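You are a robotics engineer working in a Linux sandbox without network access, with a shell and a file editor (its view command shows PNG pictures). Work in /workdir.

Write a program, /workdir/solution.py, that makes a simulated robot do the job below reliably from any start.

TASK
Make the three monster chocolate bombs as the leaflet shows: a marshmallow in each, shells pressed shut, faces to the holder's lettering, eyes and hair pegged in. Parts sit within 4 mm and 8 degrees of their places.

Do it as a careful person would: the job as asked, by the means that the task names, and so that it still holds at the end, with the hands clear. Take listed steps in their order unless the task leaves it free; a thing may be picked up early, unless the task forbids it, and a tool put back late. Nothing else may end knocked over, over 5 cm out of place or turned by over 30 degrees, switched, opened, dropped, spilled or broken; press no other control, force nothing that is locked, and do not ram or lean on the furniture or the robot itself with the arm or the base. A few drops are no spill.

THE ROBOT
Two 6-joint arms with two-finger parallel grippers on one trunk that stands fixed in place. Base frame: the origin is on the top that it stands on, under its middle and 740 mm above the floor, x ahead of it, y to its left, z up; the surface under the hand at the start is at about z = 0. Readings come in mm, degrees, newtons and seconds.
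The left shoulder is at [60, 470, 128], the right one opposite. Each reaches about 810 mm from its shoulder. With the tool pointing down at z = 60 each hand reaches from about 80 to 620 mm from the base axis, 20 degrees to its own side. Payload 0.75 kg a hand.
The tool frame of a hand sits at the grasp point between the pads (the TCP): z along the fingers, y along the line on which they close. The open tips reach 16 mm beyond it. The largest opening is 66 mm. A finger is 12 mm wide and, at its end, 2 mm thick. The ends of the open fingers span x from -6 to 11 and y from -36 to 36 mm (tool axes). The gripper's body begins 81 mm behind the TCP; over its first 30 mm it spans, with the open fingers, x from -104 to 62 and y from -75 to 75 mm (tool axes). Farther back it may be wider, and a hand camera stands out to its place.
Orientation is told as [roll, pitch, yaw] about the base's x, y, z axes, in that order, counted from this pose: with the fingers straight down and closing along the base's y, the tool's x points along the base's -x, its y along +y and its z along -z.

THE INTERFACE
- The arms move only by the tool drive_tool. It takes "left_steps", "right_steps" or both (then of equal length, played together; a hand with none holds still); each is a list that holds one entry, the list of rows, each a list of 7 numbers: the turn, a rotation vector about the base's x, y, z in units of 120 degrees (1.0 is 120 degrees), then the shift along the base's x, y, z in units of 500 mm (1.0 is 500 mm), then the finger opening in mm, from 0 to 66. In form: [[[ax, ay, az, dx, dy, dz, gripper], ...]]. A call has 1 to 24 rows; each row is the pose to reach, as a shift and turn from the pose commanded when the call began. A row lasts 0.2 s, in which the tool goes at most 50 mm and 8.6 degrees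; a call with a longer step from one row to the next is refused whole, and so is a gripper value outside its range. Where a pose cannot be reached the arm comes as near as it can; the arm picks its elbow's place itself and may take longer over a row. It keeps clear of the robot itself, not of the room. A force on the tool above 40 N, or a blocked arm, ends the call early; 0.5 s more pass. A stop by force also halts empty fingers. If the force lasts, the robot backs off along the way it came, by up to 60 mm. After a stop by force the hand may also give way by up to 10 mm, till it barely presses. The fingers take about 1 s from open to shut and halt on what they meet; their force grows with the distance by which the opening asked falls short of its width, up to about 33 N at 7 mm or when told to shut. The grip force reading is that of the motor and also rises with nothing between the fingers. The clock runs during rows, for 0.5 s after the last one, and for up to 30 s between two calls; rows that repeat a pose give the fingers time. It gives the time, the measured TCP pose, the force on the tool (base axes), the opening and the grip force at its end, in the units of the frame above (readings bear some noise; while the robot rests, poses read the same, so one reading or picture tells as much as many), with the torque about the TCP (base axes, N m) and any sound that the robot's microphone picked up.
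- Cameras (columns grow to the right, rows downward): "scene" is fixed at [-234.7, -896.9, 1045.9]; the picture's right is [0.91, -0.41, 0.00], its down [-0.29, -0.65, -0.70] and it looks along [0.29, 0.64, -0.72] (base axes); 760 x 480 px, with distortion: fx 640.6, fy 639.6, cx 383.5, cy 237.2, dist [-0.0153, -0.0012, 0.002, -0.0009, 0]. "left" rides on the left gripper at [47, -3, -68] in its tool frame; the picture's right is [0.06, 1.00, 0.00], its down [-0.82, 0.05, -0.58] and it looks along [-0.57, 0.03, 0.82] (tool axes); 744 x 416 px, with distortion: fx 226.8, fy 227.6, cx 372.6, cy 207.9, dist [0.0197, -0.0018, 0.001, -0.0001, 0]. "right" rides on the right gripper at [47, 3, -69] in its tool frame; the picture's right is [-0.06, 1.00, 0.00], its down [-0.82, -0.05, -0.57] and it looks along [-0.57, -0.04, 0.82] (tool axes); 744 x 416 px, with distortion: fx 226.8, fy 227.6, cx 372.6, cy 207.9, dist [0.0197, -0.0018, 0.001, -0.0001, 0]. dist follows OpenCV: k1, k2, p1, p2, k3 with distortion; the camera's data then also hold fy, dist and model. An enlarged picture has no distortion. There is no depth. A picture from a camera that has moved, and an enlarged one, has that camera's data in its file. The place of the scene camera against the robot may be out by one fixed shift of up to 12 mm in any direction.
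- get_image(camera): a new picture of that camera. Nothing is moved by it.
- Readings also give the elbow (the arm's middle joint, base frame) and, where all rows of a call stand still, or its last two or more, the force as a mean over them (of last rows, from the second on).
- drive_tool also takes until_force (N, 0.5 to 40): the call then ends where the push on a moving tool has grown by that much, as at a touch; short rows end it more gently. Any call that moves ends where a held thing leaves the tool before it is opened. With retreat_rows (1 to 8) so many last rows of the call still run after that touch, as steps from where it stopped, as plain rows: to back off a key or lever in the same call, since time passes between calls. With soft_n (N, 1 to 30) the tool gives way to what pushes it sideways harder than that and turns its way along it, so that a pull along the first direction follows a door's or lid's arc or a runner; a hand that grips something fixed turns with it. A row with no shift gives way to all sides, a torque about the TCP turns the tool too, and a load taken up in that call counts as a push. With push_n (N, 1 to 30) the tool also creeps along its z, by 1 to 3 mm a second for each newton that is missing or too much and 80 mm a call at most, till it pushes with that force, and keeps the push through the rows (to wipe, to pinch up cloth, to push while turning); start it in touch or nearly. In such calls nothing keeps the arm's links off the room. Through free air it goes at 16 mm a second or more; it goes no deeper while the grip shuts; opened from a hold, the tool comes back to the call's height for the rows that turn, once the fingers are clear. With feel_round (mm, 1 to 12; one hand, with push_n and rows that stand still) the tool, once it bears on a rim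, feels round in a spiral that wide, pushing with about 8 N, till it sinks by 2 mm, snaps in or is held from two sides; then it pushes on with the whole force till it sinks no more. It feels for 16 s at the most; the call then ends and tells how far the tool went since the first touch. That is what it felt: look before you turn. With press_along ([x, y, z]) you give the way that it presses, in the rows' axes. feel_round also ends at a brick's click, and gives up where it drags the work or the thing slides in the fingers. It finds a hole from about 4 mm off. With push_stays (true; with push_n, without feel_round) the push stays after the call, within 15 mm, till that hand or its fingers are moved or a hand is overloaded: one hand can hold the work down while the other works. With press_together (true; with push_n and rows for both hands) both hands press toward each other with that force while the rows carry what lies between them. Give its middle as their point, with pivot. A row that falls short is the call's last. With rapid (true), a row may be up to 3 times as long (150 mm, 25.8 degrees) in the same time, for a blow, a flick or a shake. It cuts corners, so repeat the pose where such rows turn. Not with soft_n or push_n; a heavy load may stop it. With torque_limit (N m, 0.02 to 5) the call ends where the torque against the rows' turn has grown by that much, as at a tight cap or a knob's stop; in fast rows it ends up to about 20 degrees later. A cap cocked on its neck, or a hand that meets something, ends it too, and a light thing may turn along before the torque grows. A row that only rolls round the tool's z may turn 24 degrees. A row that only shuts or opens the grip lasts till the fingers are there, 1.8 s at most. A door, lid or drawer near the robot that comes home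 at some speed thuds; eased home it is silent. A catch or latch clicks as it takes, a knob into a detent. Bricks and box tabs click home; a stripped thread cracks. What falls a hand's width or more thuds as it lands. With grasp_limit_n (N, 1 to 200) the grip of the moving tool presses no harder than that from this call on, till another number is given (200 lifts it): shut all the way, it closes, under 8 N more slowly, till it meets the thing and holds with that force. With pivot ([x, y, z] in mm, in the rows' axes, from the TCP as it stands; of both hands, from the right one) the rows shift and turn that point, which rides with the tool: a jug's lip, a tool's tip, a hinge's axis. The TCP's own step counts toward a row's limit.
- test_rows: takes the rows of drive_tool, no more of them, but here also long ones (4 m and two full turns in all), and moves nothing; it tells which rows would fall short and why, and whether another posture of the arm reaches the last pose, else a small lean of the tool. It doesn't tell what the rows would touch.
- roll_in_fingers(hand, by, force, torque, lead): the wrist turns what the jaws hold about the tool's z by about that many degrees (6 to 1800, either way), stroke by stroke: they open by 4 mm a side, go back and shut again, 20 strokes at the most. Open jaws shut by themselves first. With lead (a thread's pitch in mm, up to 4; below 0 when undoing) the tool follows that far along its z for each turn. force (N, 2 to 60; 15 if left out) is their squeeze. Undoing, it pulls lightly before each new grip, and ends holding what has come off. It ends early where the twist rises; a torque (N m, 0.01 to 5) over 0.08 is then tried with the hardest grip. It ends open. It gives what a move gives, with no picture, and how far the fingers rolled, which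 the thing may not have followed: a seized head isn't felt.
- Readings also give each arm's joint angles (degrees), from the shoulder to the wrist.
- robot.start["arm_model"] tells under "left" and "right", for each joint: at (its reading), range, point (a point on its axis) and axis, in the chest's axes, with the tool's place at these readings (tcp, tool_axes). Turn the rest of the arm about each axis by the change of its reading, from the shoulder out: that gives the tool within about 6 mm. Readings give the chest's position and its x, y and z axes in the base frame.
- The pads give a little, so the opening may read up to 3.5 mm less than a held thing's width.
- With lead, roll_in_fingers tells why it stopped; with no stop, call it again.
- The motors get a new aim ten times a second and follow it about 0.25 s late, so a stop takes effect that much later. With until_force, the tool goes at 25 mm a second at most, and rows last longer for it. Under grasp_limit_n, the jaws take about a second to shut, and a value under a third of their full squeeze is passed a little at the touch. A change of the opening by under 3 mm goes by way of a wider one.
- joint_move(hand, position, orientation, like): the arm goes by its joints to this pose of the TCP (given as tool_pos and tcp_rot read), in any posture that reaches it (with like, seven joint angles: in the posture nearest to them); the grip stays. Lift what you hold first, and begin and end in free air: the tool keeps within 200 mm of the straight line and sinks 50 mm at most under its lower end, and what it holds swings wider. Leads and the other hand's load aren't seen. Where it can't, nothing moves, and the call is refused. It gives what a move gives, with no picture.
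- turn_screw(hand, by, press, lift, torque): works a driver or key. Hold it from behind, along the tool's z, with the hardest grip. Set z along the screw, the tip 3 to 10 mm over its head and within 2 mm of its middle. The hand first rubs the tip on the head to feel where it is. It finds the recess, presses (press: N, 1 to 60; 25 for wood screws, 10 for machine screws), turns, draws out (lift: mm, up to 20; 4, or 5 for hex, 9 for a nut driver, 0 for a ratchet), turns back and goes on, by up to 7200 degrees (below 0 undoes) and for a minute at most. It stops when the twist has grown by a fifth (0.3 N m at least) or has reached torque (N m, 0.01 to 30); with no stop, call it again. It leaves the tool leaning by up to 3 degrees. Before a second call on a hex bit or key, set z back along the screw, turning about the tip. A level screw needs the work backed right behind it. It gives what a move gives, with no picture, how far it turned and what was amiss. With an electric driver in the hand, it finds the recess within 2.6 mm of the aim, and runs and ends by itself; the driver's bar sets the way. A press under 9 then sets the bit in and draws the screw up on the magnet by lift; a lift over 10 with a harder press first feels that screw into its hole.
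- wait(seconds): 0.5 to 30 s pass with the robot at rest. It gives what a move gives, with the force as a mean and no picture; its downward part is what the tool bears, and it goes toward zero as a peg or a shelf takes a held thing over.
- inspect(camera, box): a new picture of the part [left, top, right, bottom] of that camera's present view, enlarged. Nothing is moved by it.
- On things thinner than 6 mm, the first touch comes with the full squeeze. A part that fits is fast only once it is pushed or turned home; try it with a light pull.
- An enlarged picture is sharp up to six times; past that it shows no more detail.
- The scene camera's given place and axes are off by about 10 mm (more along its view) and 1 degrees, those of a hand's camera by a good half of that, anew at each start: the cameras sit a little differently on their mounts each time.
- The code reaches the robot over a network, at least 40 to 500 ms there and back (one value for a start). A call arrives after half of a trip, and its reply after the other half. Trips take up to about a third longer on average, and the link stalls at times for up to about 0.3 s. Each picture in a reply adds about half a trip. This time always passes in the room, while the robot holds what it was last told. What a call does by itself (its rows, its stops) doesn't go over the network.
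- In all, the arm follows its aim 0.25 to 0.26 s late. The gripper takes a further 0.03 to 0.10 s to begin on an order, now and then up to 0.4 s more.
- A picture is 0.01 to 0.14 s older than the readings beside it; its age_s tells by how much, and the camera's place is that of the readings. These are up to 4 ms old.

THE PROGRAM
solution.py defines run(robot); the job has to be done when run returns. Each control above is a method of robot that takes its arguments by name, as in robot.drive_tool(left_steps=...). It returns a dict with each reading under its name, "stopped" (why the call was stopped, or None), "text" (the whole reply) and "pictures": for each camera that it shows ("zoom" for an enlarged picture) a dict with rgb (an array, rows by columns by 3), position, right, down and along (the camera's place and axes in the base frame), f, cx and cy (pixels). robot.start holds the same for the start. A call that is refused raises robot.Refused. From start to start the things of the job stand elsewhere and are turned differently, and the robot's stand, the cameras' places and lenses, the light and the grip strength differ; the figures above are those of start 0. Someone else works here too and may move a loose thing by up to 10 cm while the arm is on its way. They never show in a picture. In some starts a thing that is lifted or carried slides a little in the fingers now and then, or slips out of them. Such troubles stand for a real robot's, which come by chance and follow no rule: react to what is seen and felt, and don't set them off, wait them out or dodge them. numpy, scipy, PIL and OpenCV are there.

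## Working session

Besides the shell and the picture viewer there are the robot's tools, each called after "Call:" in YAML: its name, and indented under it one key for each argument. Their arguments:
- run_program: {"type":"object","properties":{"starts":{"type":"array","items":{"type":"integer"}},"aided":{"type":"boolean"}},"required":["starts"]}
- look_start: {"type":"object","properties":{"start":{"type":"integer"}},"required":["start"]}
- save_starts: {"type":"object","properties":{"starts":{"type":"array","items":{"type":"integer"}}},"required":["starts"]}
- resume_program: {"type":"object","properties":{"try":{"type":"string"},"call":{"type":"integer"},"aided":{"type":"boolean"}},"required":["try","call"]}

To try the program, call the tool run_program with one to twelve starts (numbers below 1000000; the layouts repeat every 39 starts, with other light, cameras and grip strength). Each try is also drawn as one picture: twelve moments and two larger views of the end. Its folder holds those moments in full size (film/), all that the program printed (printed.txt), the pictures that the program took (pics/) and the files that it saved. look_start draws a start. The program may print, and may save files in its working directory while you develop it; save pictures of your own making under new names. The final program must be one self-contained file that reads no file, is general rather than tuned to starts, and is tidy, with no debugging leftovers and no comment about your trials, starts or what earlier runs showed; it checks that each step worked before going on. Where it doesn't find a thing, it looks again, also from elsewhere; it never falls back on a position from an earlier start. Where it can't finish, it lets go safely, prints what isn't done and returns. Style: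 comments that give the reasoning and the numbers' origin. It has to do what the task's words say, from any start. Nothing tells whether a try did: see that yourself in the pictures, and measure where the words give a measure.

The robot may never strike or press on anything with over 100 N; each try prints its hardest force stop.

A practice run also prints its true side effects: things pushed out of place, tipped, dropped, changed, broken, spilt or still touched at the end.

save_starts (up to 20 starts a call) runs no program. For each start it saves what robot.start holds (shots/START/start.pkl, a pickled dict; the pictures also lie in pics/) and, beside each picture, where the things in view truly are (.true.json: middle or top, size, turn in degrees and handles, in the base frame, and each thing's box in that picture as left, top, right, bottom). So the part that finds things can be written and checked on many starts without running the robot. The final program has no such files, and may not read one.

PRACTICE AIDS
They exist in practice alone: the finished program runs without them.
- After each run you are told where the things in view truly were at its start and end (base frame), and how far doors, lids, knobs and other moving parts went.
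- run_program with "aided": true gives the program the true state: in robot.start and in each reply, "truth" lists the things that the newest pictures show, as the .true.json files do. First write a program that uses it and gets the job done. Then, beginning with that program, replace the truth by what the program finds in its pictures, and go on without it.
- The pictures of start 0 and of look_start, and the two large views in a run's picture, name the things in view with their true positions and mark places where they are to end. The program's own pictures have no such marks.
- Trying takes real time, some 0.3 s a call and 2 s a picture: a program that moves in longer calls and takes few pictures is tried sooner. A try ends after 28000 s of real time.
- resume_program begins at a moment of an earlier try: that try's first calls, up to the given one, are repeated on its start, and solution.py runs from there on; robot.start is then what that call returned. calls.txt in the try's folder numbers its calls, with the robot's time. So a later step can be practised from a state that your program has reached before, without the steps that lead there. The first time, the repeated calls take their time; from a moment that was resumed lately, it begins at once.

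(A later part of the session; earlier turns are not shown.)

```bash
cd /workdir; cat src/g_find.py src/h_plan.py
```

```text
# ---------------------------------------------------------------- finding the parts

# A spot's point lies this high above whatever the part rests on.
SPOT_HEIGHT = 9.0
Spot = namedtuple('Spot', 'family point strength')


def oddities(view, world):
    """Where a picture differs from the bare surfaces: one map for each family, and where it tells."""
    surface = np.zeros(view.clear.shape, np.uint8)

    def paint(points, label):
        # Cut at the plane just before the camera, so that corners behind it do no harm.
        points = np.linspace(points[:, None], points[None], 12).reshape(-1, 3)
        points = points[view.local(points)[:, 2] > 25]
        if len(points) > 2:
            cv2.fillConvexPoly(surface, cv2.convexHull(np.int32(np.round(view.project(points)))), label)

    paint(grid(*TABLE.T + [-12, 12], [0]), 1)
    for label, shape in enumerate((MAT, BOARD, HOLDER), 2):
        paint(apply(world.slabs[shape], box(*shape.size[:2], -shape.size[2], 0)), label)
    paint(apply(world.slabs[LEAFLET], box(*LEAFLET.size[:2] + 8, -6, 0)), 0)
    for T, solids in ((np.eye(4), ROBOT), (world.slabs[HOLDER], PAPER_CASES)):
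        for x, y, z, radius, wide, high, _ in solids:
            paint(apply(T, lathe((radius + wide + 3, z - high), (radius + wide + 3, z + high), count=12, centre=(x, y))), 0)
    paint(apply(world.slabs[HOLDER], LETTERING), 0)
    for part in world.parts:
        paint(apply(part.pose, part.kind.bounds), 0)
    surface *= cv2.erode(view.clear, np.ones((3, 3)))
    change = np.stack([view.channel(tuple(weights)) for weights in np.eye(3)], -1)
    for label in range(5):
        if (surface == label).any():
            change[surface == label] -= np.median(change[surface == label], 0) if label else change[surface == 0]
    # Lamps and soft shadows vary slowly; a wide median takes them out and leaves small things.
    slow = (cv2.medianBlur(np.uint8(np.clip(change * 100 + 128, 0, 255)), 61) - 128.0) / 100
    # Against the blue mat even grey looks warm, by about 0.45.
    tints = {colour: np.clip((change @ TINTS[colour] - 0.45 * (colour == 'orange') * (surface == 2)) / 0.3 - 0.9, 0, 1)
             for colour in COLOURS}
    plain = 1 - np.max(list(tints.values()), 0)
    change = change - np.clip(slow, -0.35, 0.35)
    maps = dict(tints, white=np.clip(change @ WHITE / 0.14 - 0.6, 0, 1) * plain, dark=np.clip(change @ DARK / 0.3 - 1, 0, 1) * plain)
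    return {family: np.float32(image) for family, image in maps.items()}, np.uint8(surface > 0)


def find_spots(views, world):
    """Places that look like a part from most views that cover them. Known parts are left out."""
    step = 2
    xs, ys = (np.arange(low, high, step) for low, high in TABLE.T)
    points = grid(xs, ys, [0])
    points[:, 2] = world.floor(points) + SPOT_HEIGHT
    points = points.reshape(len(xs), len(ys), 3)
    sums, weight = {}, np.zeros(points.shape[:2])
    for view in views:
        maps, tells = oddities(view, world)
        pixels = view.project(points)
        # Steep, near views count most; beyond 60 degrees things hide one another.
        steep = np.maximum((view.pose[2, 3] - points[..., 2]) / norm(points - place(view.pose)) - 0.45, 0)
        share = steep * sample(tells, pixels, cv2.INTER_NEAREST)
        weight += share
        for family, image in maps.items():
            sums[family] = sums.get(family, 0) + share * sample(image, pixels)
    spots, free = [], np.ones(weight.shape, bool)
    for family in ('green', 'purple', 'orange', 'dark', 'white'):
        radius, least = (SHELL, 0.3) if family in COLOURS else (7, 0.35 if family == 'white' else 0.6)
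        disc = np.float32(cv2.getStructuringElement(cv2.MORPH_ELLIPSE, (int(2 * radius / step) | 1,) * 2))
        strength = cv2.filter2D(sums[family] / (weight + 0.03) * free, -1, disc / disc.sum())
        while strength.max() > least:
            point = points.reshape(-1, 3)[strength.argmax()]
            # A marshmallow is wider than the disc: take the middle of the strong patch.
            point = points[(norm(points - point) < 13) & (strength > 0.85 * strength.max())].mean(0)
            spots.append(Spot(family, point, strength.max()))
            strength[norm(points - point) < radius + 21] = 0
            free &= norm(points - point) > radius + 5
    return spots


def lying(kind, point, tilt, direction):
    """The pose of a part that rests on a top at this point, its axis tilted toward direction."""
    T = turn(Z, direction) @ turn(Y, tilt) @ shift(-kind.middle)
    lowest = apply(T, np.r_[kind.shape.points, [kind.foot * Z]])[:, 2].min()
    return shift(point - lowest * Z) @ T


def turn_face(T, views, most_tilt):
    """Turn a face about its dome's centre till its bores, mouth and scar fall on dark places."""
    tilts = grid(*[np.arange(-most_tilt, most_tilt + 1, 3)] * 2, [0])
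    turns = (turn(tilts[norm(tilts) <= most_tilt])[:, None] @ turn(Z, np.arange(0, 360, 4))).reshape(-1, 4, 4)
    marks = np.r_[np.repeat(SOCKETS - 0.6 * Z, 2, 0), MOUTH[::4], SCAR[1::2]]
    points, scores = apply(shift(place(T)) @ turns, marks), 0
    for view in views:
        scale = view.f / norm(place(T) - place(view.pose))
        fine, coarse = (cv2.GaussianBlur(view.channel(DARK), (0, 0), blur * scale) for blur in (0.7, 3))
        darkness = np.tanh((fine - coarse) / 0.2) * view.clear
        facing = angle(points - place(T), place(view.pose) - points) < 80
        scores = scores + (sample(darkness, view.project(points)) * facing).mean(1)
    return shift(place(T)) @ turns[np.argmax(scores)]


def identify(kinds, point, views, world):
    """Try these kinds of one family in every way that they can rest near a point.

    Returns (merit, kind, pose) for the best fit of each kind and tilt, the best first. The merit
    is by how much more of its edges agree than is usual for the kind.
    """
    shell = kinds[0].family in COLOURS
    steps = [np.arange(-15, 15.1, 2.5) if shell else np.arange(-10.5, 10.6, 1.5)] * 2
    floors = list(np.unique(world.floor(point + np.r_[[[0, 0, 0]], ring(25 if shell else 10, 0, 8)])))
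    # It may also sit in a bottom shell, lean in a face's socket, or stand in a hole of the board.
    perched = int(point[2] - SPOT_HEIGHT > floors[-1] + 4)
    floors += [point[2] - SPOT_HEIGHT] * perched
    floors += [floors[-1] - PEG_LENGTH] * int(not shell and floors[-1] == world.slabs[BOARD][2, 3])
    found = []
    for kind in kinds:
        for tilt in kind.rests + (20, 36) * perched * kind.pegged:
            turns = [0] if tilt in (0, 180) else np.arange(0, 360, 30 if shell else 20)
            tries = [search(kind.shape, lying(kind, np.r_[point[:2], floor], tilt, 0), views, steps, turns, 2.2 if shell else 1.3,
                            kind.middle) for floor in floors]
            found.append((*max(tries, key=lambda result: result[1]), kind, tilt))
    best, results = max(result[1] for result in found), []
    for T, score, kind, tilt in found:
        # A face's score is low till its marks are turned into place.
        if score < best - 0.3 and not kind.faced:
            continue
        # Only shells and lying parts are free to lean; the height is that of the top they rest on.
        lean = 12 if shell else 0.5 if tilt in (0, 180) else 8
        spread = np.array([4, 4, 4 if shell else 0.7 + 2 * perched, lean, lean, 15])
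        if kind.faced:
            T, _ = fit(DOMES[kind.family], T, views, (5, 3, 2, 1), spread, slack=0.4)
            T = turn_face(T, views, 45)
        T, agreement = fit(kind.shape, T, views, (4, 2, 1.5, 1, 0.7) if shell else (2, 1.5, 1, 0.7), spread, slack=0.4)
        results.append((agreement - kind.usual, kind, T))
    return sorted(results, key=lambda result: -result[0])


def spread_in(T, shifts, turns):
    """A covariance, in base axes, from spreads along and about the axes of frame T."""
    axes = np.kron(np.eye(2), T[:3, :3])
    return axes @ np.diag(np.square([*shifts, *turns])) @ axes.T


def refit(kind, T, view, shifts, turns, axes=None):
    """Match a part near pose T in one close view. Returns its pose and how well it agrees.

    shifts and turns say how far off it may be, along and about the given axes or its own.
    """
    reach = np.arange(-4, 4.1) * min(max(shifts[:2]) / 2, 1)
    start, _ = search(kind.shape, T, [view], [reach] * 2, np.arange(-2, 3) * turns[2] if kind.faced else [0], 1.0)
    spread = spread_in(T if axes is None else axes, shifts, turns)
    return fit(kind.shape, start, [view], (2, 1.5, 1, 0.7), spread, prior=T)


def sound(kind, agreement):
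    return agreement > kind.usual - 0.27


def follow(part, view):
    """Refit a part that should be resting where it was. False if it is gone or lies differently."""
    # A slim part that stands on end can only be upright.
    lean = 1 if abs(axis_of(part.pose)[2]) > 0.998 and part.kind.width < 30 else 5
    T, agreement = refit(part.kind, part.pose, view, [3, 3, 1.5], [lean, lean, 5 if part.kind.faced else 0.01])
    if sound(part.kind, agreement):
        part.pose = T
    return sound(part.kind, agreement)


def check_hold(part, view):
    """Refit how a part sits between the fingers, where it can only slide and turn along the pads."""
    def match(slide, pitch):
        moved = shift(TIP + slide * Z) @ turn(Y, pitch) @ shift(-TIP) @ part.hold
        return refit(part.kind, view.tool @ moved, view, [2, 0.4, 2], [1.5, 4, 2], view.tool)

    T, agreement = match(0, 0)
    if agreement < part.kind.usual - 0.12:
        # A poor match may mean that it has slid; that is believed only if it matches clearly better.
        slid, better = max((match(*change) for change in grid([0, 4], np.arange(-20, 21, 10))), key=lambda result: result[1])
        T, agreement = (slid, better) if better > agreement + 0.1 else (T, agreement)
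    if sound(part.kind, agreement):
        part.hold = inverse(view.tool) @ T
    return sound(part.kind, agreement)


def covered(seat, view):
    """Whether a peg's head hides its socket: there the picture lacks the colour of the dome."""
    face = seat.base.part
    tint = TINTS[face.kind.family]
    skin = apply(face.pose, lathe((21, 17.5), (25, 11.5), count=24))
    skin = skin[view.sees(skin) & (angle(skin - place(face.pose), place(view.pose) - skin) < 70)]
    if len(skin) < 5:
        return False
    head = view.values(tint, apply(seat.pose, lathe((3.5, PEG_LENGTH + 2), (4.5, PEG_LENGTH + 2), count=16)))
    return np.median(head) < 0.55 * np.median(view.values(tint, skin))


def upright_in(seat, view):
    """Whether a peg stands straight in its socket: from above, the rim of its head is centred there."""
    rim = Shape([ring(7.4, 15)], tuple(np.negative(TINTS[seat.base.kind.family])), 1.0)
    T, _ = search(rim, seat.pose, [view], [np.arange(-6, 6.1, 0.5)] * 2, [0], 1.0)
    return covered(seat, view) and norm(place(T) - place(seat.pose)) < 2


# ---------------------------------------------------------------- planning

# The hand as points in the tool frame, from the given sizes and from pictures of it.
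HAND_BODY = np.concatenate([
    grid([-33, 33], np.linspace(-75, 75, 13), [-75]), grid([-33, 33], [-75, 75], [-103]),
    grid([41, 62], np.linspace(-24, 24, 5), [-76]), grid([62], [-24, 0, 24], [-88, -100]),
    grid([-55, -68, -80, -92], np.linspace(-24, 24, 5), [-97]), grid([-104], np.linspace(-24, 24, 5), [-108, -128, -148]),
    lathe((45, -150), (45, -200), (45, -240), count=8)])
# The fingertips reach this far past the axis of a part; the hand waits this far above its work.
OVERSHOOT, HOVER = 3.0, 32.0
# No loose part stands taller than this, wherever someone may have put it.
CRUISE = 62.0
LEANS = np.arange(-180, 180, 7.5)


def finger_points(gap):
    sections = np.array([finger_section(back, gap) for back in (0, 2.5, 5, 8, 12, 17, 23, 30, 39, 50, 62)])
    finger = np.concatenate([sections, (sections[:, :2] + sections[:, 2:]) / 2], 1).reshape(-1, 3)
    return np.r_[finger, finger * [1, -1, 1]]


def grasps(kind, spins):
    """Tool poses in a part's frame that close across its axis, by spin about it and lean to it."""
    spin, lean = grid(spins, LEANS).T
    height = np.interp(abs(lean), [0, 45, 90, 135, 180], kind.grip)
    return shift(height[:, None] * Z) @ downward(spin, lean) @ shift(OVERSHOOT * Z - TIP)


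def strain(arm, q):
    """A cost that grows as a posture nears the joints' limits."""
    leeway = arm.leeway(q)
    return np.where(leeway > 0, (np.maximum(20 - leeway, 0) / 12) ** 2, np.inf)


def working_costs(world, arm, tools, opening, part):
    """How awkward it is to come straight down to each tool pose; infinite where it cannot be done."""
    lean = angle(axis_of(tools), -Z)
    costs = np.where((lean < (72 if part.kind.rights_at else 56)) & (abs(tools[:, 2, 1]) < 0.21), (lean / 40) ** 2, np.inf)
    able = np.isfinite(costs)
    costs[able] += np.maximum(*(strain(arm, arm.solve(shift(up * Z) @ tools[able])) for up in (0, HOVER)))
    for T in world.mishaps:
        costs += 2 * (norm(place(tools) - place(T)) < 12) * (angle(tools[:, :3, 0], T[:3, 0]) < 25)
    for points, rises, least, ample in ((HAND_BODY, [0], 4, 16), (finger_points(opening), [0, 7], 0.3, 3.5)):
        able = np.isfinite(costs)
        room = np.min([world.clearance(apply(tools[able], points) + up * Z, [part]).min(1) for up in rises], 0)
        costs[able] += np.where(room > least, 4 * (np.maximum(ample - room, 0) / (ample - least)) ** 2, np.inf)
    return costs


class Seat:
    """A place for a part of one kind, fixed to a slab or to the part in another seat.

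    The part first meets its base entry mm above the seat, and is pushed home with this force.
    """

    def __init__(self, world, kind, base, offset, entry=0.0, force=0.0):
        self.world, self.kind, self.base, self.offset = world, kind, base, offset
        self.entry, self.force, self.part = entry, force, None

    @property
    def pose(self):
        return (self.base.part.pose if isinstance(self.base, Seat) else self.world.slabs[self.base]) @ self.offset

    def holds(self, part):
        """Whether a part sits here as it should, with a margin on the task's 4 mm and 8 degrees."""
        off = place(part.pose) - place(self.pose)
        # A marshmallow is the same either way up; shells are centred by what they sit in.
        if part.kind is MARSHMALLOWS:
            return norm((part.centre - place(self.pose))[:2]) < 2.5 and abs(axis_of(part.pose)[2]) > 0.996
        return norm(off[:2]) < 4 and abs(off[2]) < 4.5 and angle(axis_of(part.pose), Z) < 6

    def take(self, part):
        """Count a part as seated. A round one takes the seat's axes, for what is built on it."""
        if not part.kind.faced:
            part.pose = shift((part.centre - place(self.pose)) * [1, 1, 0]) @ self.pose
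        self.part = part


def level_spins(pose, step=15):
    """Spins about a part's axis, beginning with one at which the fingers close on the level."""
    return np.arange(0, 360, step) + heading(pose[2, :3])


def opening_for(kind, letting_go=False):
    return min(kind.width + (5.5 if letting_go else 10), OPEN)


def resting_places(world, arms, part, tilts):
    """Seats where a part can be put down at these tilts, to be taken in another way or by the other hand."""
    kind, mat = part.kind, world.slabs[MAT]
    points = apply(mat, grid(np.arange(-125, 126, 25), np.arange(-350, 351, 25), [0]))
    room = world.clearance(points[:, None] + ring(kind.width / 2 + 14, 14, 12), [part]).min(1)
    points = points[(room > 12) & (world.floor(points) == MAT_TOP) & (world.clearance(points + 14 * Z, [part]) > 12)]
    reaches = np.array([norm((points - place(arm.base))[:, :2]) for arm in arms])
    # Wanted: a place well within each arm's reach, and places that both can reach; all with room around.
    chosen, roomy = [], world.clearance(points[:, None] + ring(75, 30, 12), [part]).mean(1)
    for wish in (abs(reaches[0] - 380), abs(reaches[1] - 380), abs(reaches[1] - 450), reaches.max(0), reaches.max(0)):
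        apart = np.min([norm(points - other) for other in chosen] + [np.full(len(points), 99)], 0)
        chosen.append(points[np.argmin(wish - 9 * roomy + 0.1 * norm(points - part.centre) + 999 * (apart < 60))])
    seats = [Seat(world, kind, MAT, inverse(mat) @ lying(kind, point, tilt, yaw)) for point in chosen for tilt in tilts
             for yaw in (np.arange(0, 360, 45) if tilt % 180 or kind.faced else [0])]
    if kind.pegged:
        holes = BOARD_HOLES[world.clearance(apply(world.slabs[BOARD], BOARD_HOLES + 14 * Z), [part]) > 12]
        seats += [Seat(world, kind, BOARD, shift(hole - PEG_LENGTH * Z), PEG_LENGTH, TOUCH) for hole in holes[::2]]
    return seats


Leg = namedtuple('Leg', 'cost part arm grasp seat')


def first_leg(world, arms, part, goal, detours):
    """The first pick and place on the cheapest way to the goal, by way of resting places if allowed.

    A grasp stays the same from pick to place. A round part may turn about its axis meanwhile,
    so only its lean must suit both ends; a face must also keep its spin, while a marshmallow
    may even swap ends. The way of an overturned shell ends where it can fall upright.
    """
    kind = part.kind

    def table(pose, opening, sighted):
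        tools = pose @ grasps(kind, level_spins(part.pose if kind.faced else pose))
        costs = np.array([working_costs(world, arm, tools, opening, part) for arm in arms])
        # A flat line of sight confuses a thing's height with its place.
        sight = angle(apply(tools, [place(arms[0].mount)])[:, 0] - place(tools), Z)
        costs += sighted * (np.maximum(sight - 38, 0) / 22) ** 2
        return costs.reshape(len(arms), -1, len(LEANS))

    def shared(costs):
        if kind is MARSHMALLOWS:
            costs = np.minimum(costs, np.roll(costs, len(LEANS) // 2, -1))
        return costs if kind.faced else costs.min(1, keepdims=True)

    goals = resting_places(world, arms, part, kind.rights_at - np.array([0, 15])) if kind.rights_at else [goal]
    steady = [tilt for tilt in kind.rests if tilt in ((90,) if kind.pegged else (0, 90, 180))]
    seats = goals + (resting_places(world, arms, part, steady) if detours else [])
    ends = np.array([shared(table(seat.pose, opening_for(kind, seat is goal), seat is goal)) for seat in seats])
    flat = ends.reshape(len(seats), -1)
    # Every further pick and place costs as much as one rather awkward grasp.
    between = np.array([(flat + row).min(1) for row in flat]) + 4
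    onward = np.array([angle(axis_of(seat.pose), Z) / 15 * (seat is not goal) if seat in goals else np.inf for seat in seats])
    for _ in range(3):
        onward = np.minimum(onward, (between + onward).min(1))
    totals = table(part.pose, opening_for(kind), bool(kind.rights_at)) + ends + onward[:, None, None, None]
    seat, arm, spin, lean = np.unravel_index(totals.argmin(), totals.shape)
    return Leg(totals.min(), part, arms[arm], grasps(kind, level_spins(part.pose))[spin * len(LEANS) + lean], seats[seat])


def raised(arm, q, height):
    """The posture with the hand so much higher; beyond its reach the shoulder alone lifts it."""
    higher = arm.solve(shift(height * Z) @ arm.forward(q))
    return higher if arm.leeway(higher) > 0 else q - np.eye(6)[1] * height / 9


def home(arm):
    """Folded up on its own side, out of the other arm's way."""
    return arm.solve(shift(place(arm.base) + [230, 0, 92]) @ downward(0))


def way_to(world, arm, goal, gap, load, part):
    """Postures that take the hand, and the load (points in the tool frame), to goal as low as is safe."""
    points = np.r_[HAND_BODY, finger_points(gap), load]
    ends = np.array([arm.joints, goal])
    tools = arm.forward(ends)
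    lows = apply(tools, points)[..., 2].min(1)
    far = norm(np.diff(place(tools), axis=0))[0] > 70 or norm(rotation_between(*tools)) > 30
    rooms = world.clearance(apply(tools, points), [part]).min(1)
    for via in ([], [home(arm)]):
        for height in [0] * (not far) + [CRUISE + up for up in (0, 20, 40, 70, 100)]:
            first, last = (raised(arm, q, max(height - low, 0)) for q, low in zip(ends, lows))
            way = [ends[0], first, *via, last, goal]
            path = arm.forward(np.concatenate([np.linspace(a, b, 6 + int(abs(a - b).max() / 1.5)) for a, b in zip(way, way[1:])]))
            swept = apply(path, points)
            # Near its ends a way cannot have more room than they have; elsewhere it keeps 10 mm.
            away = norm((place(path)[:, None] - place(tools))[..., :2])
            needed = np.minimum((np.minimum(0.7 * rooms, rooms - 2) + 0.06 * away).min(1), 10)
            if (world.clearance(swept, [part]).min(1) > needed).all() and swept[..., 2].min() > min(*lows, CRUISE) - 8:
                return way[1:]
    raise Trouble(f'there is no free way for the {arm.hand} hand')


def vantage(world, arms, point, slant, earlier=(), distance=200):
    """An arm and posture whose camera sees a point between its open fingers, slant degrees off the vertical.

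    Good ones are close by, have a free line of sight and differ from the earlier views.
    """
    yaw, pitch, extra = grid(np.arange(0, 360, 15), [0, -12, -24, 12], [0, -10, -22]).T
    bearing = slant + extra + pitch
    sight = axis_of(downward(yaw, -(slant + extra)))
    cameras = point - distance * sight
    costs = np.where((bearing > 5) & (bearing < 55), abs(pitch) / 40 - extra / 6, np.inf)
    line = point - sight[:, None] * np.arange(14, 120, 6)[:, None]
    costs += np.maximum(8 - world.clearance(line).min(1), 0) / 2
    for other in [spot.point for spot in world.spots] + [thing.centre for thing in world.parts]:
        if 9 < norm(other - point) < 70:
            costs += np.maximum(20 - norm(np.cross(other - point, sight)), 0) / 4
    for view in earlier:
        costs += np.maximum(70 - abs(wrap(yaw - heading(point - place(view.pose)))), 0) / 10
    options = []
    for arm in arms:
        tools = shift(cameras) @ downward(yaw, pitch) @ shift(-place(arm.mount))
        q = arm.solve(tools)
        total = costs + strain(arm, q) + np.nan_to_num(abs(q - arm.joints) @ [3, 1, 1, 1, 1, 0.7]) / 150
        able = np.flatnonzero(np.isfinite(total))
        hand = apply(tools[able], np.r_[HAND_BODY, finger_points(OPEN)])
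        safe = (world.clearance(hand).min(1) > 18) & (hand[..., 2].min(1) > CRUISE)
        options += [(total[k], arm, q[k]) for k in able[safe]]
    if not options:
        raise Trouble(f'there is no place from which to look at {point.round()}')
    return min(options, key=lambda option: option[0])[1:]
```

```bash
cd /workdir; cat src/i_scout.py src/dev_log.py
```

```text
# ---------------------------------------------------------------- looking round

# Survey poses of each arm: bearing from straight ahead toward the middle, reach, height, pitch, spin.
# Together they show all the table that the arms can reach, from well above everything on it.
SURVEY = [(70, 490, 200, 0, 0), (80, 350, 215, 5, 0), (75, 210, 215, 10, 0), (15, 210, 215, 10, 0),
          (40, 320, 215, 0, 0), (5, 370, 215, 0, 0), (38, 450, 200, -8, 0), (50, 380, 180, -30, -30)]
# Views of the holder from unlike postures tell the joints' errors apart: spin, pitch.
HOLDER_VIEWS = [(0, 0), (-85, -5), (85, 5), (0, -30), (40, 20), (-150, 20)]
WANTED = {kind: {EYES: 6, TUFTS: 3, MARSHMALLOWS: 3}.get(kind, 1) for kind in KINDS}


class Scout:
    """Moves the hands about and keeps the knowledge of the room up to date."""

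    def __init__(self, robot):
        self.robot, self.world = robot, World()
        self.arms = [Arm(robot, 'left'), Arm(robot, 'right')]
        self.held, self.rounds, self.sought = None, 0, KINDS

    def other(self, arm):
        return self.arms[1 - self.arms.index(arm)]

    def parked(self, arm):
        return abs(arm.joints - home(arm)).max() < 8

    def park(self, arm):
        if self.parked(arm):
            return
        if LEAFLET in self.world.slabs:
            arm.drive(way_to(self.world, arm, home(arm), arm.gap, np.zeros((0, 3)), None))
        else:
            arm.drive([home(arm)])

    def travel(self, arm, goal, opening=None, part=None):
        """Take a hand to a posture, the other one being out of the way. part is no obstacle."""
        self.park(self.other(arm))
        load = apply(self.held.hold, self.held.kind.bounds) if self.held else np.zeros((0, 3))
        for _ in range(4):
            arm.drive(way_to(self.world, arm, goal, max(arm.gap, opening or 0), load, part), opening, 0.7 if self.held else 1.0)
            if norm(arm.miss(arm.forward(goal))) < 20:
                return
        raise Trouble(f'the {arm.hand} arm does not follow its aim')

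    def rise(self, arm, height=HOVER):
        """Go straight up, slowly at first, while the fingers are still beside something."""
        start = arm.joints
        arm.drive([raised(arm, start, height * share) for share in (0.3, 0.6, 1)], pace=0.3)

    def look(self, arm, points=None):
        """A new view from this hand; with points, enlarged to just hold them."""
        if points is None:
            return View(self.robot.get_image(camera=arm.hand)['pictures'][arm.hand], arm)
        lens = arm.lens
        size = np.array(lens['rgb'].shape[1::-1])
        local = apply(inverse(arm.pose @ arm.mount), points)
        pixels = local[:, :2] / np.maximum(local[:, 2:], 10) * lens['f'] + [lens['cx'], lens['cy']]
        half = size / 2 * np.clip((np.ptp(pixels, axis=0) / size).max(), 1 / 6, 1)
        middle = np.clip((pixels.min(0) + pixels.max(0)) / 2, half, size - half)
        frame = [int(round(edge)) for edge in (*(middle - half), *(middle + half))]
        return View(self.robot.inspect(camera=arm.hand, box=frame)['pictures']['zoom'], arm)

    def look_from(self, point, slant, earlier, points=None, distance=200):
        """Take a free hand to where it sees a point well, and look."""
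        arm, posture = vantage(self.world, self.arms, point, slant, earlier, distance)
        self.travel(arm, posture, OPEN)
        return self.look(arm, points)

    def look_at_fingers(self, arm):
        views = []
        for opening in (16, OPEN):
            arm.grip(opening)
            views.append(self.look(arm, apply(arm.pose, grid([-22, 30], [-62, 62], [12]))))
        return views

    def scan(self, arm):
        """Wide views of this arm's side of the table, from somewhat other places in each round."""
        self.park(self.other(arm))
        for bearing, reach, height, pitch, spin in np.array(SURVEY) - [9 * (self.rounds % 3), 0, 0, 0, 0]:
            above = place(arm.base) * [1, 1, 0] + reach * turn(Z, arm.side * bearing)[:3, 0] + height * Z
            goal = arm.solve(shift(above) @ downward(arm.side * (bearing + spin), pitch))
            if LEAFLET in self.world.slabs:
                self.travel(arm, goal, OPEN)
            else:
                arm.drive([goal], OPEN)
            yield self.look(arm)

    def circle_holder(self, arm, centre):
        self.park(self.other(arm))
        outward, views = unit((centre - place(arm.base)) * [1, 1, 0]), []
        for spin, pitch in HOLDER_VIEWS:
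            turned = downward(heading(outward) + arm.side * spin, pitch)
            camera = turned @ arm.mount
            # 210 mm off, with the holder in the upper part of the picture, clear of the fingers.
            above = centre - 210 * unit(axis_of(camera) - 0.35 * camera[:3, 1]) - place(camera)
            postures = arm.solve(shift(above - np.arange(30, 200, 20)[:, None] * outward) @ turned)
            for q in postures[arm.leeway(postures) > 0][:1]:
                arm.drive([raised(arm, arm.joints, 30), raised(arm, q, 30), q])
                views.append(self.look(arm))
        return views

    def calibrate(self):
        """Find the cameras' mounts, the arms' errors and the slabs. Returns the wide views taken."""
        views, slabs = [], self.world.slabs
        for arm in self.arms:
            fingers, agreement = [], 0
            for view in self.scan(arm):
                views.append(view)
                # What lies behind the dark fingers may mislead, so they must match before two grounds.
                if agreement < 0.7:
                    fingers = fingers[-2:] + self.look_at_fingers(arm)
                    agreement = find_mount(arm, fingers) * (len(fingers) > 2)
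        for view in views:
            view.locate()
        poses = flat_poses(shift([300, 0, MAT_TOP + HOLDER.size[2]]), [np.arange(-150, 151, 12), np.arange(-264, 265, 12)],
                           np.arange(0, 180, 7.5))
        guess = poses[np.argmax(sum(np.maximum(holder_score(view, poses), 0) ** 2 for view in views))]
        # The cases repeat, so that guess can be one case off; the plate's outline tells.
        holder = max(guess @ shift(CASES[[1, 0, 2]]), key=lambda T: sum(bool(match_holder(view, T)) for view in views))
        for arm in self.arms[::-1]:
            views += self.circle_holder(arm, place(holder))
        matches = [(HOLDER, edges) for edges in (match_holder(view, holder) for view in views) if edges]
        if any(sum(edges.view.arm is arm for _, edges in matches) < 3 for arm in self.arms):
            raise Trouble('the holder is not to be found')
        slabs[HOLDER] = holder
        for reach in (20, 6, 2):
            adjust(self.arms, slabs, matches, reach)
        tighten(self.arms, slabs, views, (3, 2))
        few, fine = views[::2], [np.arange(-10, 11, 2.5)] * 2
        mat, _ = search(MAT, shift([300, 0, MAT_TOP]), few, [np.arange(-90, 91, 10)] * 2, np.arange(-12, 13, 2), 8)
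        slabs[MAT], _ = search(MAT, mat, few, fine, np.arange(-2, 2.1, 0.5), 2.5)
        board, _ = search(BOARD, slabs[MAT] @ shift(BOARD.size[2] * Z), few,
                          [np.arange(-120, 121, 10), np.arange(-340, 341, 10)], np.arange(-90, 90, 10), 8)
        slabs[BOARD], _ = search(BOARD, board, few, fine, grid([0, 90], np.arange(-9, 10, 3)).sum(1), 2.5)
        tighten(self.arms, slabs, views, (6, 4, 2.5, 1.5))
        slabs[LEAFLET], _ = search(LEAFLET, slabs[MAT] @ shift([MAT.size[0] / 2, 0, -6]) @ LEAFLET_LEAN, few,
                                   [np.arange(0, 81, 4), np.arange(-100, 101, 4)], [-3, 0, 3], 4)
        slabs[HOLDER] = lettering_forward(slabs[HOLDER], views)
        return views

    def examine(self, spot):
        """Look closely at a spot, and note the part that is there, if any."""
        shell, views = spot.family in COLOURS, []
        kinds = [kind for kind in self.sought if kind.family == spot.family and (self.missing(kind.stands_for) or not shell)]
        frame = spot.point + grid(*[np.array([-1, 1]) * (32 if shell else 17)] * 3)
        for _ in range(3):
            # Only a slanting view shows which way up a tuft is; a face shows best from above.
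            views.append(self.look_from(spot.point, 25 if shell else 54, views, frame))
            for other in self.world.parts:
                if other.kind.width < 30 and 11 < norm(other.centre - spot.point) < 35:
                    views[-1].hide(apply(other.pose, other.kind.shape.points), 0.5)
            results = identify(kinds, spot.point, views, self.world)
            merit, kind, pose = results[0]
            rivals = [other for other, sort, T in results if sort is not kind or angle(axis_of(T), axis_of(pose)) > 20]
            good = merit > -0.2
            if good and merit > max(rivals + [-1]) + 0.15 / len(views) and (merit > -0.08 or len(views) > 1):
                break
            if merit < -0.35 and len(views) > 1:
                break
        part = Part(kind, pose)
        known = any(other.kind.family == kind.family and norm(part.centre - other.centre) < 0.3 * (kind.width + other.kind.width)
                    for other in self.world.parts)
        # Only a face can share its place with another part of its family.
        if good and (kind.faced or not known):
            self.world.parts.append(part)

    def missing(self, kind):
        return max(WANTED[kind] - sum(part.kind.stands_for is kind for part in self.world.parts), 0)

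    def lacking(self, family):
        return sum(self.missing(kind) for kind in KINDS if kind.family == family)

    def take_stock(self, views, near=None):
        """Examine the spots that these wide views show, till no part is lacking or no spot is left."""
        world, tried = self.world, []
        while len(tried) < (30 if near is None else 4):
            spots = [spot for spot in find_spots(views, world)
                     if all(spot.family != old.family or norm(spot.point - old.point) > 7 for old in tried)
                     and (near is None or norm((spot.point - near)[:2]) < 250)]
            world.spots = [spot for k, spot in enumerate(spots)
                           if sum(other.family == spot.family for other in spots[:k]) < self.lacking(spot.family)]
            if not world.spots:
                return
            while world.spots:
                hands = np.array([place(arm.pose) for arm in self.arms if not self.parked(arm)] or [np.zeros(3)])
                world.spots.sort(key=lambda spot: -norm(hands - spot.point).min())
                tried.append(world.spots.pop())
                with suppress(Trouble):
                    self.examine(tried[-1])

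    def views_round(self, point):
        """Wide views of a point's surroundings from three sides."""
        views = []
        for _ in range(3):
            views.append(self.look_from(point, 20, views, distance=270))
        return views

    def search_all(self):
        self.rounds += 1
        self.take_stock([view for arm in self.arms for view in self.scan(arm)])

    def find_slab(self, shape):
        """Look for a slab that someone may have moved. Returns how it has moved."""
        old = self.world.slabs[shape]
        views = self.views_round(place(old))
        T, _ = search(shape, old, views, [np.arange(-112, 113, 8)] * 2, np.arange(-40, 41, 5), 6)
        T, _ = search(shape, T, views, [np.arange(-8, 9, 2)] * 2, np.arange(-4, 5), 2.5)
        T, agreement = fit(shape, T, views, (4, 2.5, 1.5), np.array([9, 9, 0.01, 0.001, 0.001, 4]), slack=1)
        if agreement < 0.4:
            return np.eye(4)
        self.world.slabs[shape] = shift([*T[:2, 3], old[2, 3]]) @ turn(Z, heading(T[:3, 0]))
        return self.world.slabs[shape] @ inverse(old)


# ================= development only =================
import builtins, pickle, time, traceback, os, json
np.set_printoptions(precision=2, suppress=True, linewidth=220)
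class Tap:
    def __init__(s, robot):
        s.robot = robot; s.start = robot.start; s.Refused = robot.Refused; s.f = open('log.pkl', 'wb'); s.notes = open('notes.txt', 'w')
        s.n = 0; s.clock = robot.start.get('clock', 0); s.t0 = time.time(); s.truth = None; s.fit = 0; s.troubles = 0
    def say(s, *a): s.troubles += a[0] == 'TROUBLE'; builtins.print(f'[{s.n} {s.clock:.0f}s]', *a, file=s.notes, flush=True)
    def dump(s, **k): pickle.dump(dict(k, n=s.n), s.f); s.f.flush()
    def __getattr__(s, name):
        def call(**k):
            assert s.n < 1100 and s.troubles < 10, 'dev limit'
            r = getattr(s.robot, name)(**k); s.n += 1; s.clock = r.get('clock', s.clock); s.truth = r.get('truth'); s.reply = r
            if r.get('stopped'): s.say('STOPPED', r['stopped'][:200])
            more = [l for l in r.get('text', '').split('\n') if l and name == 'drive_tool' and not l.startswith(('left_', 'right_', 'chest', 'clock', 'left joints', 'right joints', 'stops so', 'truth', 'stopped', 'clock'))]
            if more: s.say('TEXT', [m[:200] for m in more])
            return r
        return call
def desc(T): return f'{place(T).round(1)} tilt {angle(axis_of(T), Z):.1f}@{heading(axis_of(T)):.0f} yaw {heading(T[:3, 0]):.0f}'
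def spy(owner, name, after=None, before=None):
    old = owner[name] if isinstance(owner, dict) else getattr(owner, name, None)
    if old is None: return
    def new(*a, **k):
        b = before(*a, **k) if before else None
        r = old(*a, **k)
        if after: after(r, b, *a, **k)
        return r
    owner.__setitem__(name, new) if isinstance(owner, dict) else setattr(owner, name, new)
ARM_KEYS = 'zero_error base mount told_mount finger_mount aim bias opening lead read gap'.split()
def state(job):
    W = job.world
    return dict(slabs={k: W.slabs.get(globals()[k]) for k in ('HOLDER', 'MAT', 'BOARD', 'LEAFLET')}, parts=[(p.kind.name, p.pose, p.shut) for p in W.parts],
                arms=[tuple(getattr(a, k) for k in ARM_KEYS) for a in job.arms], held=job.held and (W.parts.index(job.held), job.held.hold),
                seats=[s.part and W.parts.index(s.part) for s in job.seats])
def restore(job, st):
    W = job.world; KN = {k.name: k for k in KINDS + OVERTURNED}
    W.slabs.update({globals()[k]: T for k, T in st['slabs'].items()}); W.parts[:] = [Part(KN[n], T) for n, T, _ in st['parts']]
    for p, e in zip(W.parts, st['parts']): p.shut = e[2]
    for a, vals in zip(job.arms, st['arms']): a.__dict__.update(zip(ARM_KEYS, vals))
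    for s, i in zip(job.seats, st['seats']): s.part = None if i is None else W.parts[i]
def verdict(robot, say, rb):
    truth = robot.get_image(camera='scene').get('truth')
    if not truth: return
    h = next(t for t in truth if 'holder' in t['name']); H = shift([*h['centre'][:2], 0]) @ turn(Z, h['yaw']); worst = []; yaws = []
    def local(t): return apply(inverse(H), [t['centre']])[0]
    def near(name, p):
        c = [t for t in truth if name in t['name']]
        if not c: worst.append((0, 0, name + '?')); return np.array(p)
        t = min(c, key=lambda t: norm(local(t) - p)); worst.append((round(float(norm(local(t) - p)), 1), min(t.get('tilt') or 0, 180 - (t.get('tilt') or 0) if 'marsh' in name else 999), name)); return local(t)
    for colour, x in zip(COLOURS, (-85, 0, 85)):
        near(colour + ' bottom', [x, 0, 38]); near('marsh', [x, 0, 45]); a, b, c = near('eye', [x + 9.5, -4.3, 78]), near('eye', [x - 9.5, -4.3, 78]), near('tuft', [x, 13.2, 81])
        yaws.append(int(round((heading(a - b) + wrap(heading(c - (a + b) / 2) - 90)) / 2)))
    text = f"VERDICT off {max(worst)[::2]} tilt {max(w[1] for w in worst)} yaws {yaws} unseen {sum('?' in w[2] for w in worst)} troubles {rb.troubles}"
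    say(text); builtins.print(text)
real_run = run
def run(robot):
    rb = Tap(robot); say = rb.say; G = globals()
    if robot.start.get('clock', 0) > 1:
        path, n = open('/workdir/resume.txt').read().split(); f = open(f'/workdir/runs/{path}/log.pkl', 'rb'); rb.n = int(n)
        rb.start = pickle.load(f)['start']
        while True:
            e = pickle.load(f)
            if e['what'] == 'plan' and e['n'] == rb.n: break
        Job.calibrate = lambda job: restore(job, e['state']) or 1; stock = Job.take_stock
        Job.take_stock = lambda job, views, *a: views == 1 or stock(job, views, *a)
    rb.dump(what='start', start=rb.start)
    def on_look(v, b, job, arm, points=None):
        v.n = rb.n; rb.dump(what='view', hand=arm.hand, jpg=cv2.imencode('.jpg', v.rgb[..., ::-1], [1, 93, cv2.IMWRITE_JPEG_SAMPLING_FACTOR, cv2.IMWRITE_JPEG_SAMPLING_FACTOR_444])[1], f=v.f, centre=v.centre, read=v.read, gap=v.gap, zoom=points is not None, state=state(job), truth=rb.truth)
        if rb.truth and points is not None and any(s.part for s in job.seats):
            say('      truth', *[f"{t['name'][:9]}{np.round(t['centre'], 1)} t{t.get('tilt')} y{t.get('yaw')};" for t in rb.truth if 'centre' in t and 'holder' not in t['name'] and norm(np.subtract(t['centre'], points.mean(0))[:2]) < 42])
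    spy(Job, 'look', on_look)
    def on_drive(r, b, arm, postures, opening=None, pace=1.0, push=None, **k):
        rb.dump(what='drive', hand=arm.hand, before=b, goal=postures[-1] - arm.zero_error, aim=arm.aim, read=arm.read, sag=arm.sag(arm.read), pace=pace, push=push, force=arm.force, bias=arm.bias, ok=r)
        if push is not None: rb.pushes.append(f'{push}>{arm.above(arm.forward(postures[-1])):.1f}/{arm.force[2]:.0f}')
    rb.pushes = []
    spy(Arm, 'drive', on_drive, lambda arm, *a, **k: (arm.read, arm.aim))
    spy(Arm, 'nudge', lambda r, b, arm, miss: rb.dump(what='nudge', miss=miss, moved=apply(arm.pose, [TIP])[0] - b), lambda arm, miss: apply(arm.pose, [TIP])[0])
    spy(Arm, 'descend', lambda r, b, arm, T, *a, **k: say('   descend', rb.n - b, 'miss', arm.miss(T).round(1), 'rot', norm(rotation_between(arm.pose, T)).round(1), 'F', arm.force.round(0), *rb.pushes), lambda *a, **k: (rb.pushes.clear(), rb.n)[1])
    spy(Arm, 'bear_down', lambda r, b, arm, T, f: say('   bear', f, 'miss', arm.miss(T).round(1), 'gap', arm.gap, *rb.pushes, 'SNAP' * arm.snapped), lambda *a, **k: rb.pushes.clear())
    spy(G, 'covered', lambda r, b, seat, view: say('   covered', seat.kind.name, r))
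    spy(G, 'upright_in', lambda r, b, seat, view: r or say('   upright', seat.kind.name, r))
    spy(Arm, 'grip', lambda r, b, arm, o, **k: o or say('   grip', arm.gap))
    spy(G, 'find_mount', lambda r, b, arm, v: say('mount', arm.hand, round(r, 2), place(arm.mount) - place(arm.told_mount)))
    spy(Job, 'calibrate', lambda r, b, job: say('calibrated', [a.zero_error for a in job.arms], *[desc(T) for T in job.world.slabs.values()]))
    spy(G, 'find_spots', lambda r, b, *a, **k: say('spots', *[f'{s.family}{s.point[:2].astype(int)}{s.strength:.2f}' for s in r]))
    def on_id(r, b, kinds, point, views, *a):
        family = kinds[0].family
        say(' id', family, point.round(), len(views), *[f'{k.name}/{angle(axis_of(T), Z):.0f}:{s + k.usual:.2f}' for s, k, T in r[:3]]); rb.dump(what='identify', family=family, point=point, views=[v.n for v in views], result=[(s, k.name, T) for s, k, T in r])
    spy(G, 'identify', on_id)
    spy(Job, 'examine', lambda r, b, job, spot: [say('  ->', r.kind.name, r.centre.round(1), desc(r.pose).split('] ')[1]) for r in job.world.parts[b:]], lambda job, spot: len(job.world.parts))
    def on_fit(r, b, shape, T, views, *a, **k):
        rb.fit = r[1]; rb.last = r[0]
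        if shape in (HOLDER, BOARD) and (len(views) > 1 or views[0].f > 240): say('   slab', round(r[1], 2), 'moved', twist_between(T, r[0]).round(1)); rb.dump(what='slab', kind='HOLDER' if shape is HOLDER else 'BOARD', prior=T, pose=r[0], view=views[0].n, score=r[1])
    spy(G, 'fit', on_fit)
    def on_refit(r, b, kind, T, view, *a, **k):
        names = [f.name for f in traceback.extract_stack()]
        if 'check_hold' not in names: log_fit('follow' if 'follow' in names else 'base', kind, T, *r, view)
        else: rb.holds.append(r)
    def log_fit(who, kind, T, found, score, view, more=''):
        say('  ', who, kind.name[:12], round(score, 2), 'ok' if sound(kind, score) else 'BAD', more, 'moved', twist_between(T, found).round(1), desc(found)); rb.dump(what=who, kind=kind.name, prior=T, pose=found, view=view.n, score=score)
    spy(G, 'refit', on_refit); rb.holds = []
    def on_hold(r, b, part, view):
        T, s = min(rb.holds, key=lambda h: abs(h[0] - view.tool @ part.hold).sum()) if r else max(rb.holds, key=lambda h: h[1])
        log_fit('hold', part.kind, view.tool @ b, T, s, view, f'gap {view.gap}' + (f' first {rb.holds[0][1]:.2f}' if len(rb.holds) > 1 else '')); rb.holds.clear()
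    spy(G, 'check_hold', on_hold, lambda part, view: part.hold)
    def on_plan(leg, b, job, goal):
        T = leg.part.pose @ leg.grasp
        say('PLAN', goal.kind.name, leg.part.centre.round(), f'tilt {angle(axis_of(leg.part.pose), Z):.0f} cost {leg.cost:.1f}', leg.arm.hand, f'lean {angle(axis_of(T), -Z):.0f}', 'to goal' if leg.seat is goal else 'via', desc(leg.seat.pose), f'{time.process_time() - b:.1f}s')
    spy(Job, 'plan', on_plan, lambda job, goal: (rb.dump(what='plan', state=state(job)), time.process_time())[1])
    G['print'] = lambda *a: (say('TROUBLE' if a[0] == 'Trouble:' else 'RESULT', *[str(x)[:170] + (' CRASH ' + traceback.format_exc()[-700:] if isinstance(x, ValueError) else '') for x in a[a[0] == 'Trouble:':]]), a[0] == 'Trouble:' or builtins.print(a[0][:90]))
    for name in ('put_back', 'search_all', 'find_slab', 'settle_doubt', 'straighten', 'recheck'): spy(Job, name, None, lambda *a, name=name: say('DO', name))
    if 'experiment' in G: experiment(rb)
    try:
        real_run(rb)
    except Exception:
        say('CRASH', traceback.format_exc()[-900:]); builtins.print('CRASH', traceback.format_exc()[-100:])
    try: verdict(robot, say, rb)
    except Exception: say('VERDICT failed', traceback.format_exc()[-300:])
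    say('END', f'{time.time() - rb.t0:.0f}s real, {time.process_time():.0f}s cpu')
```

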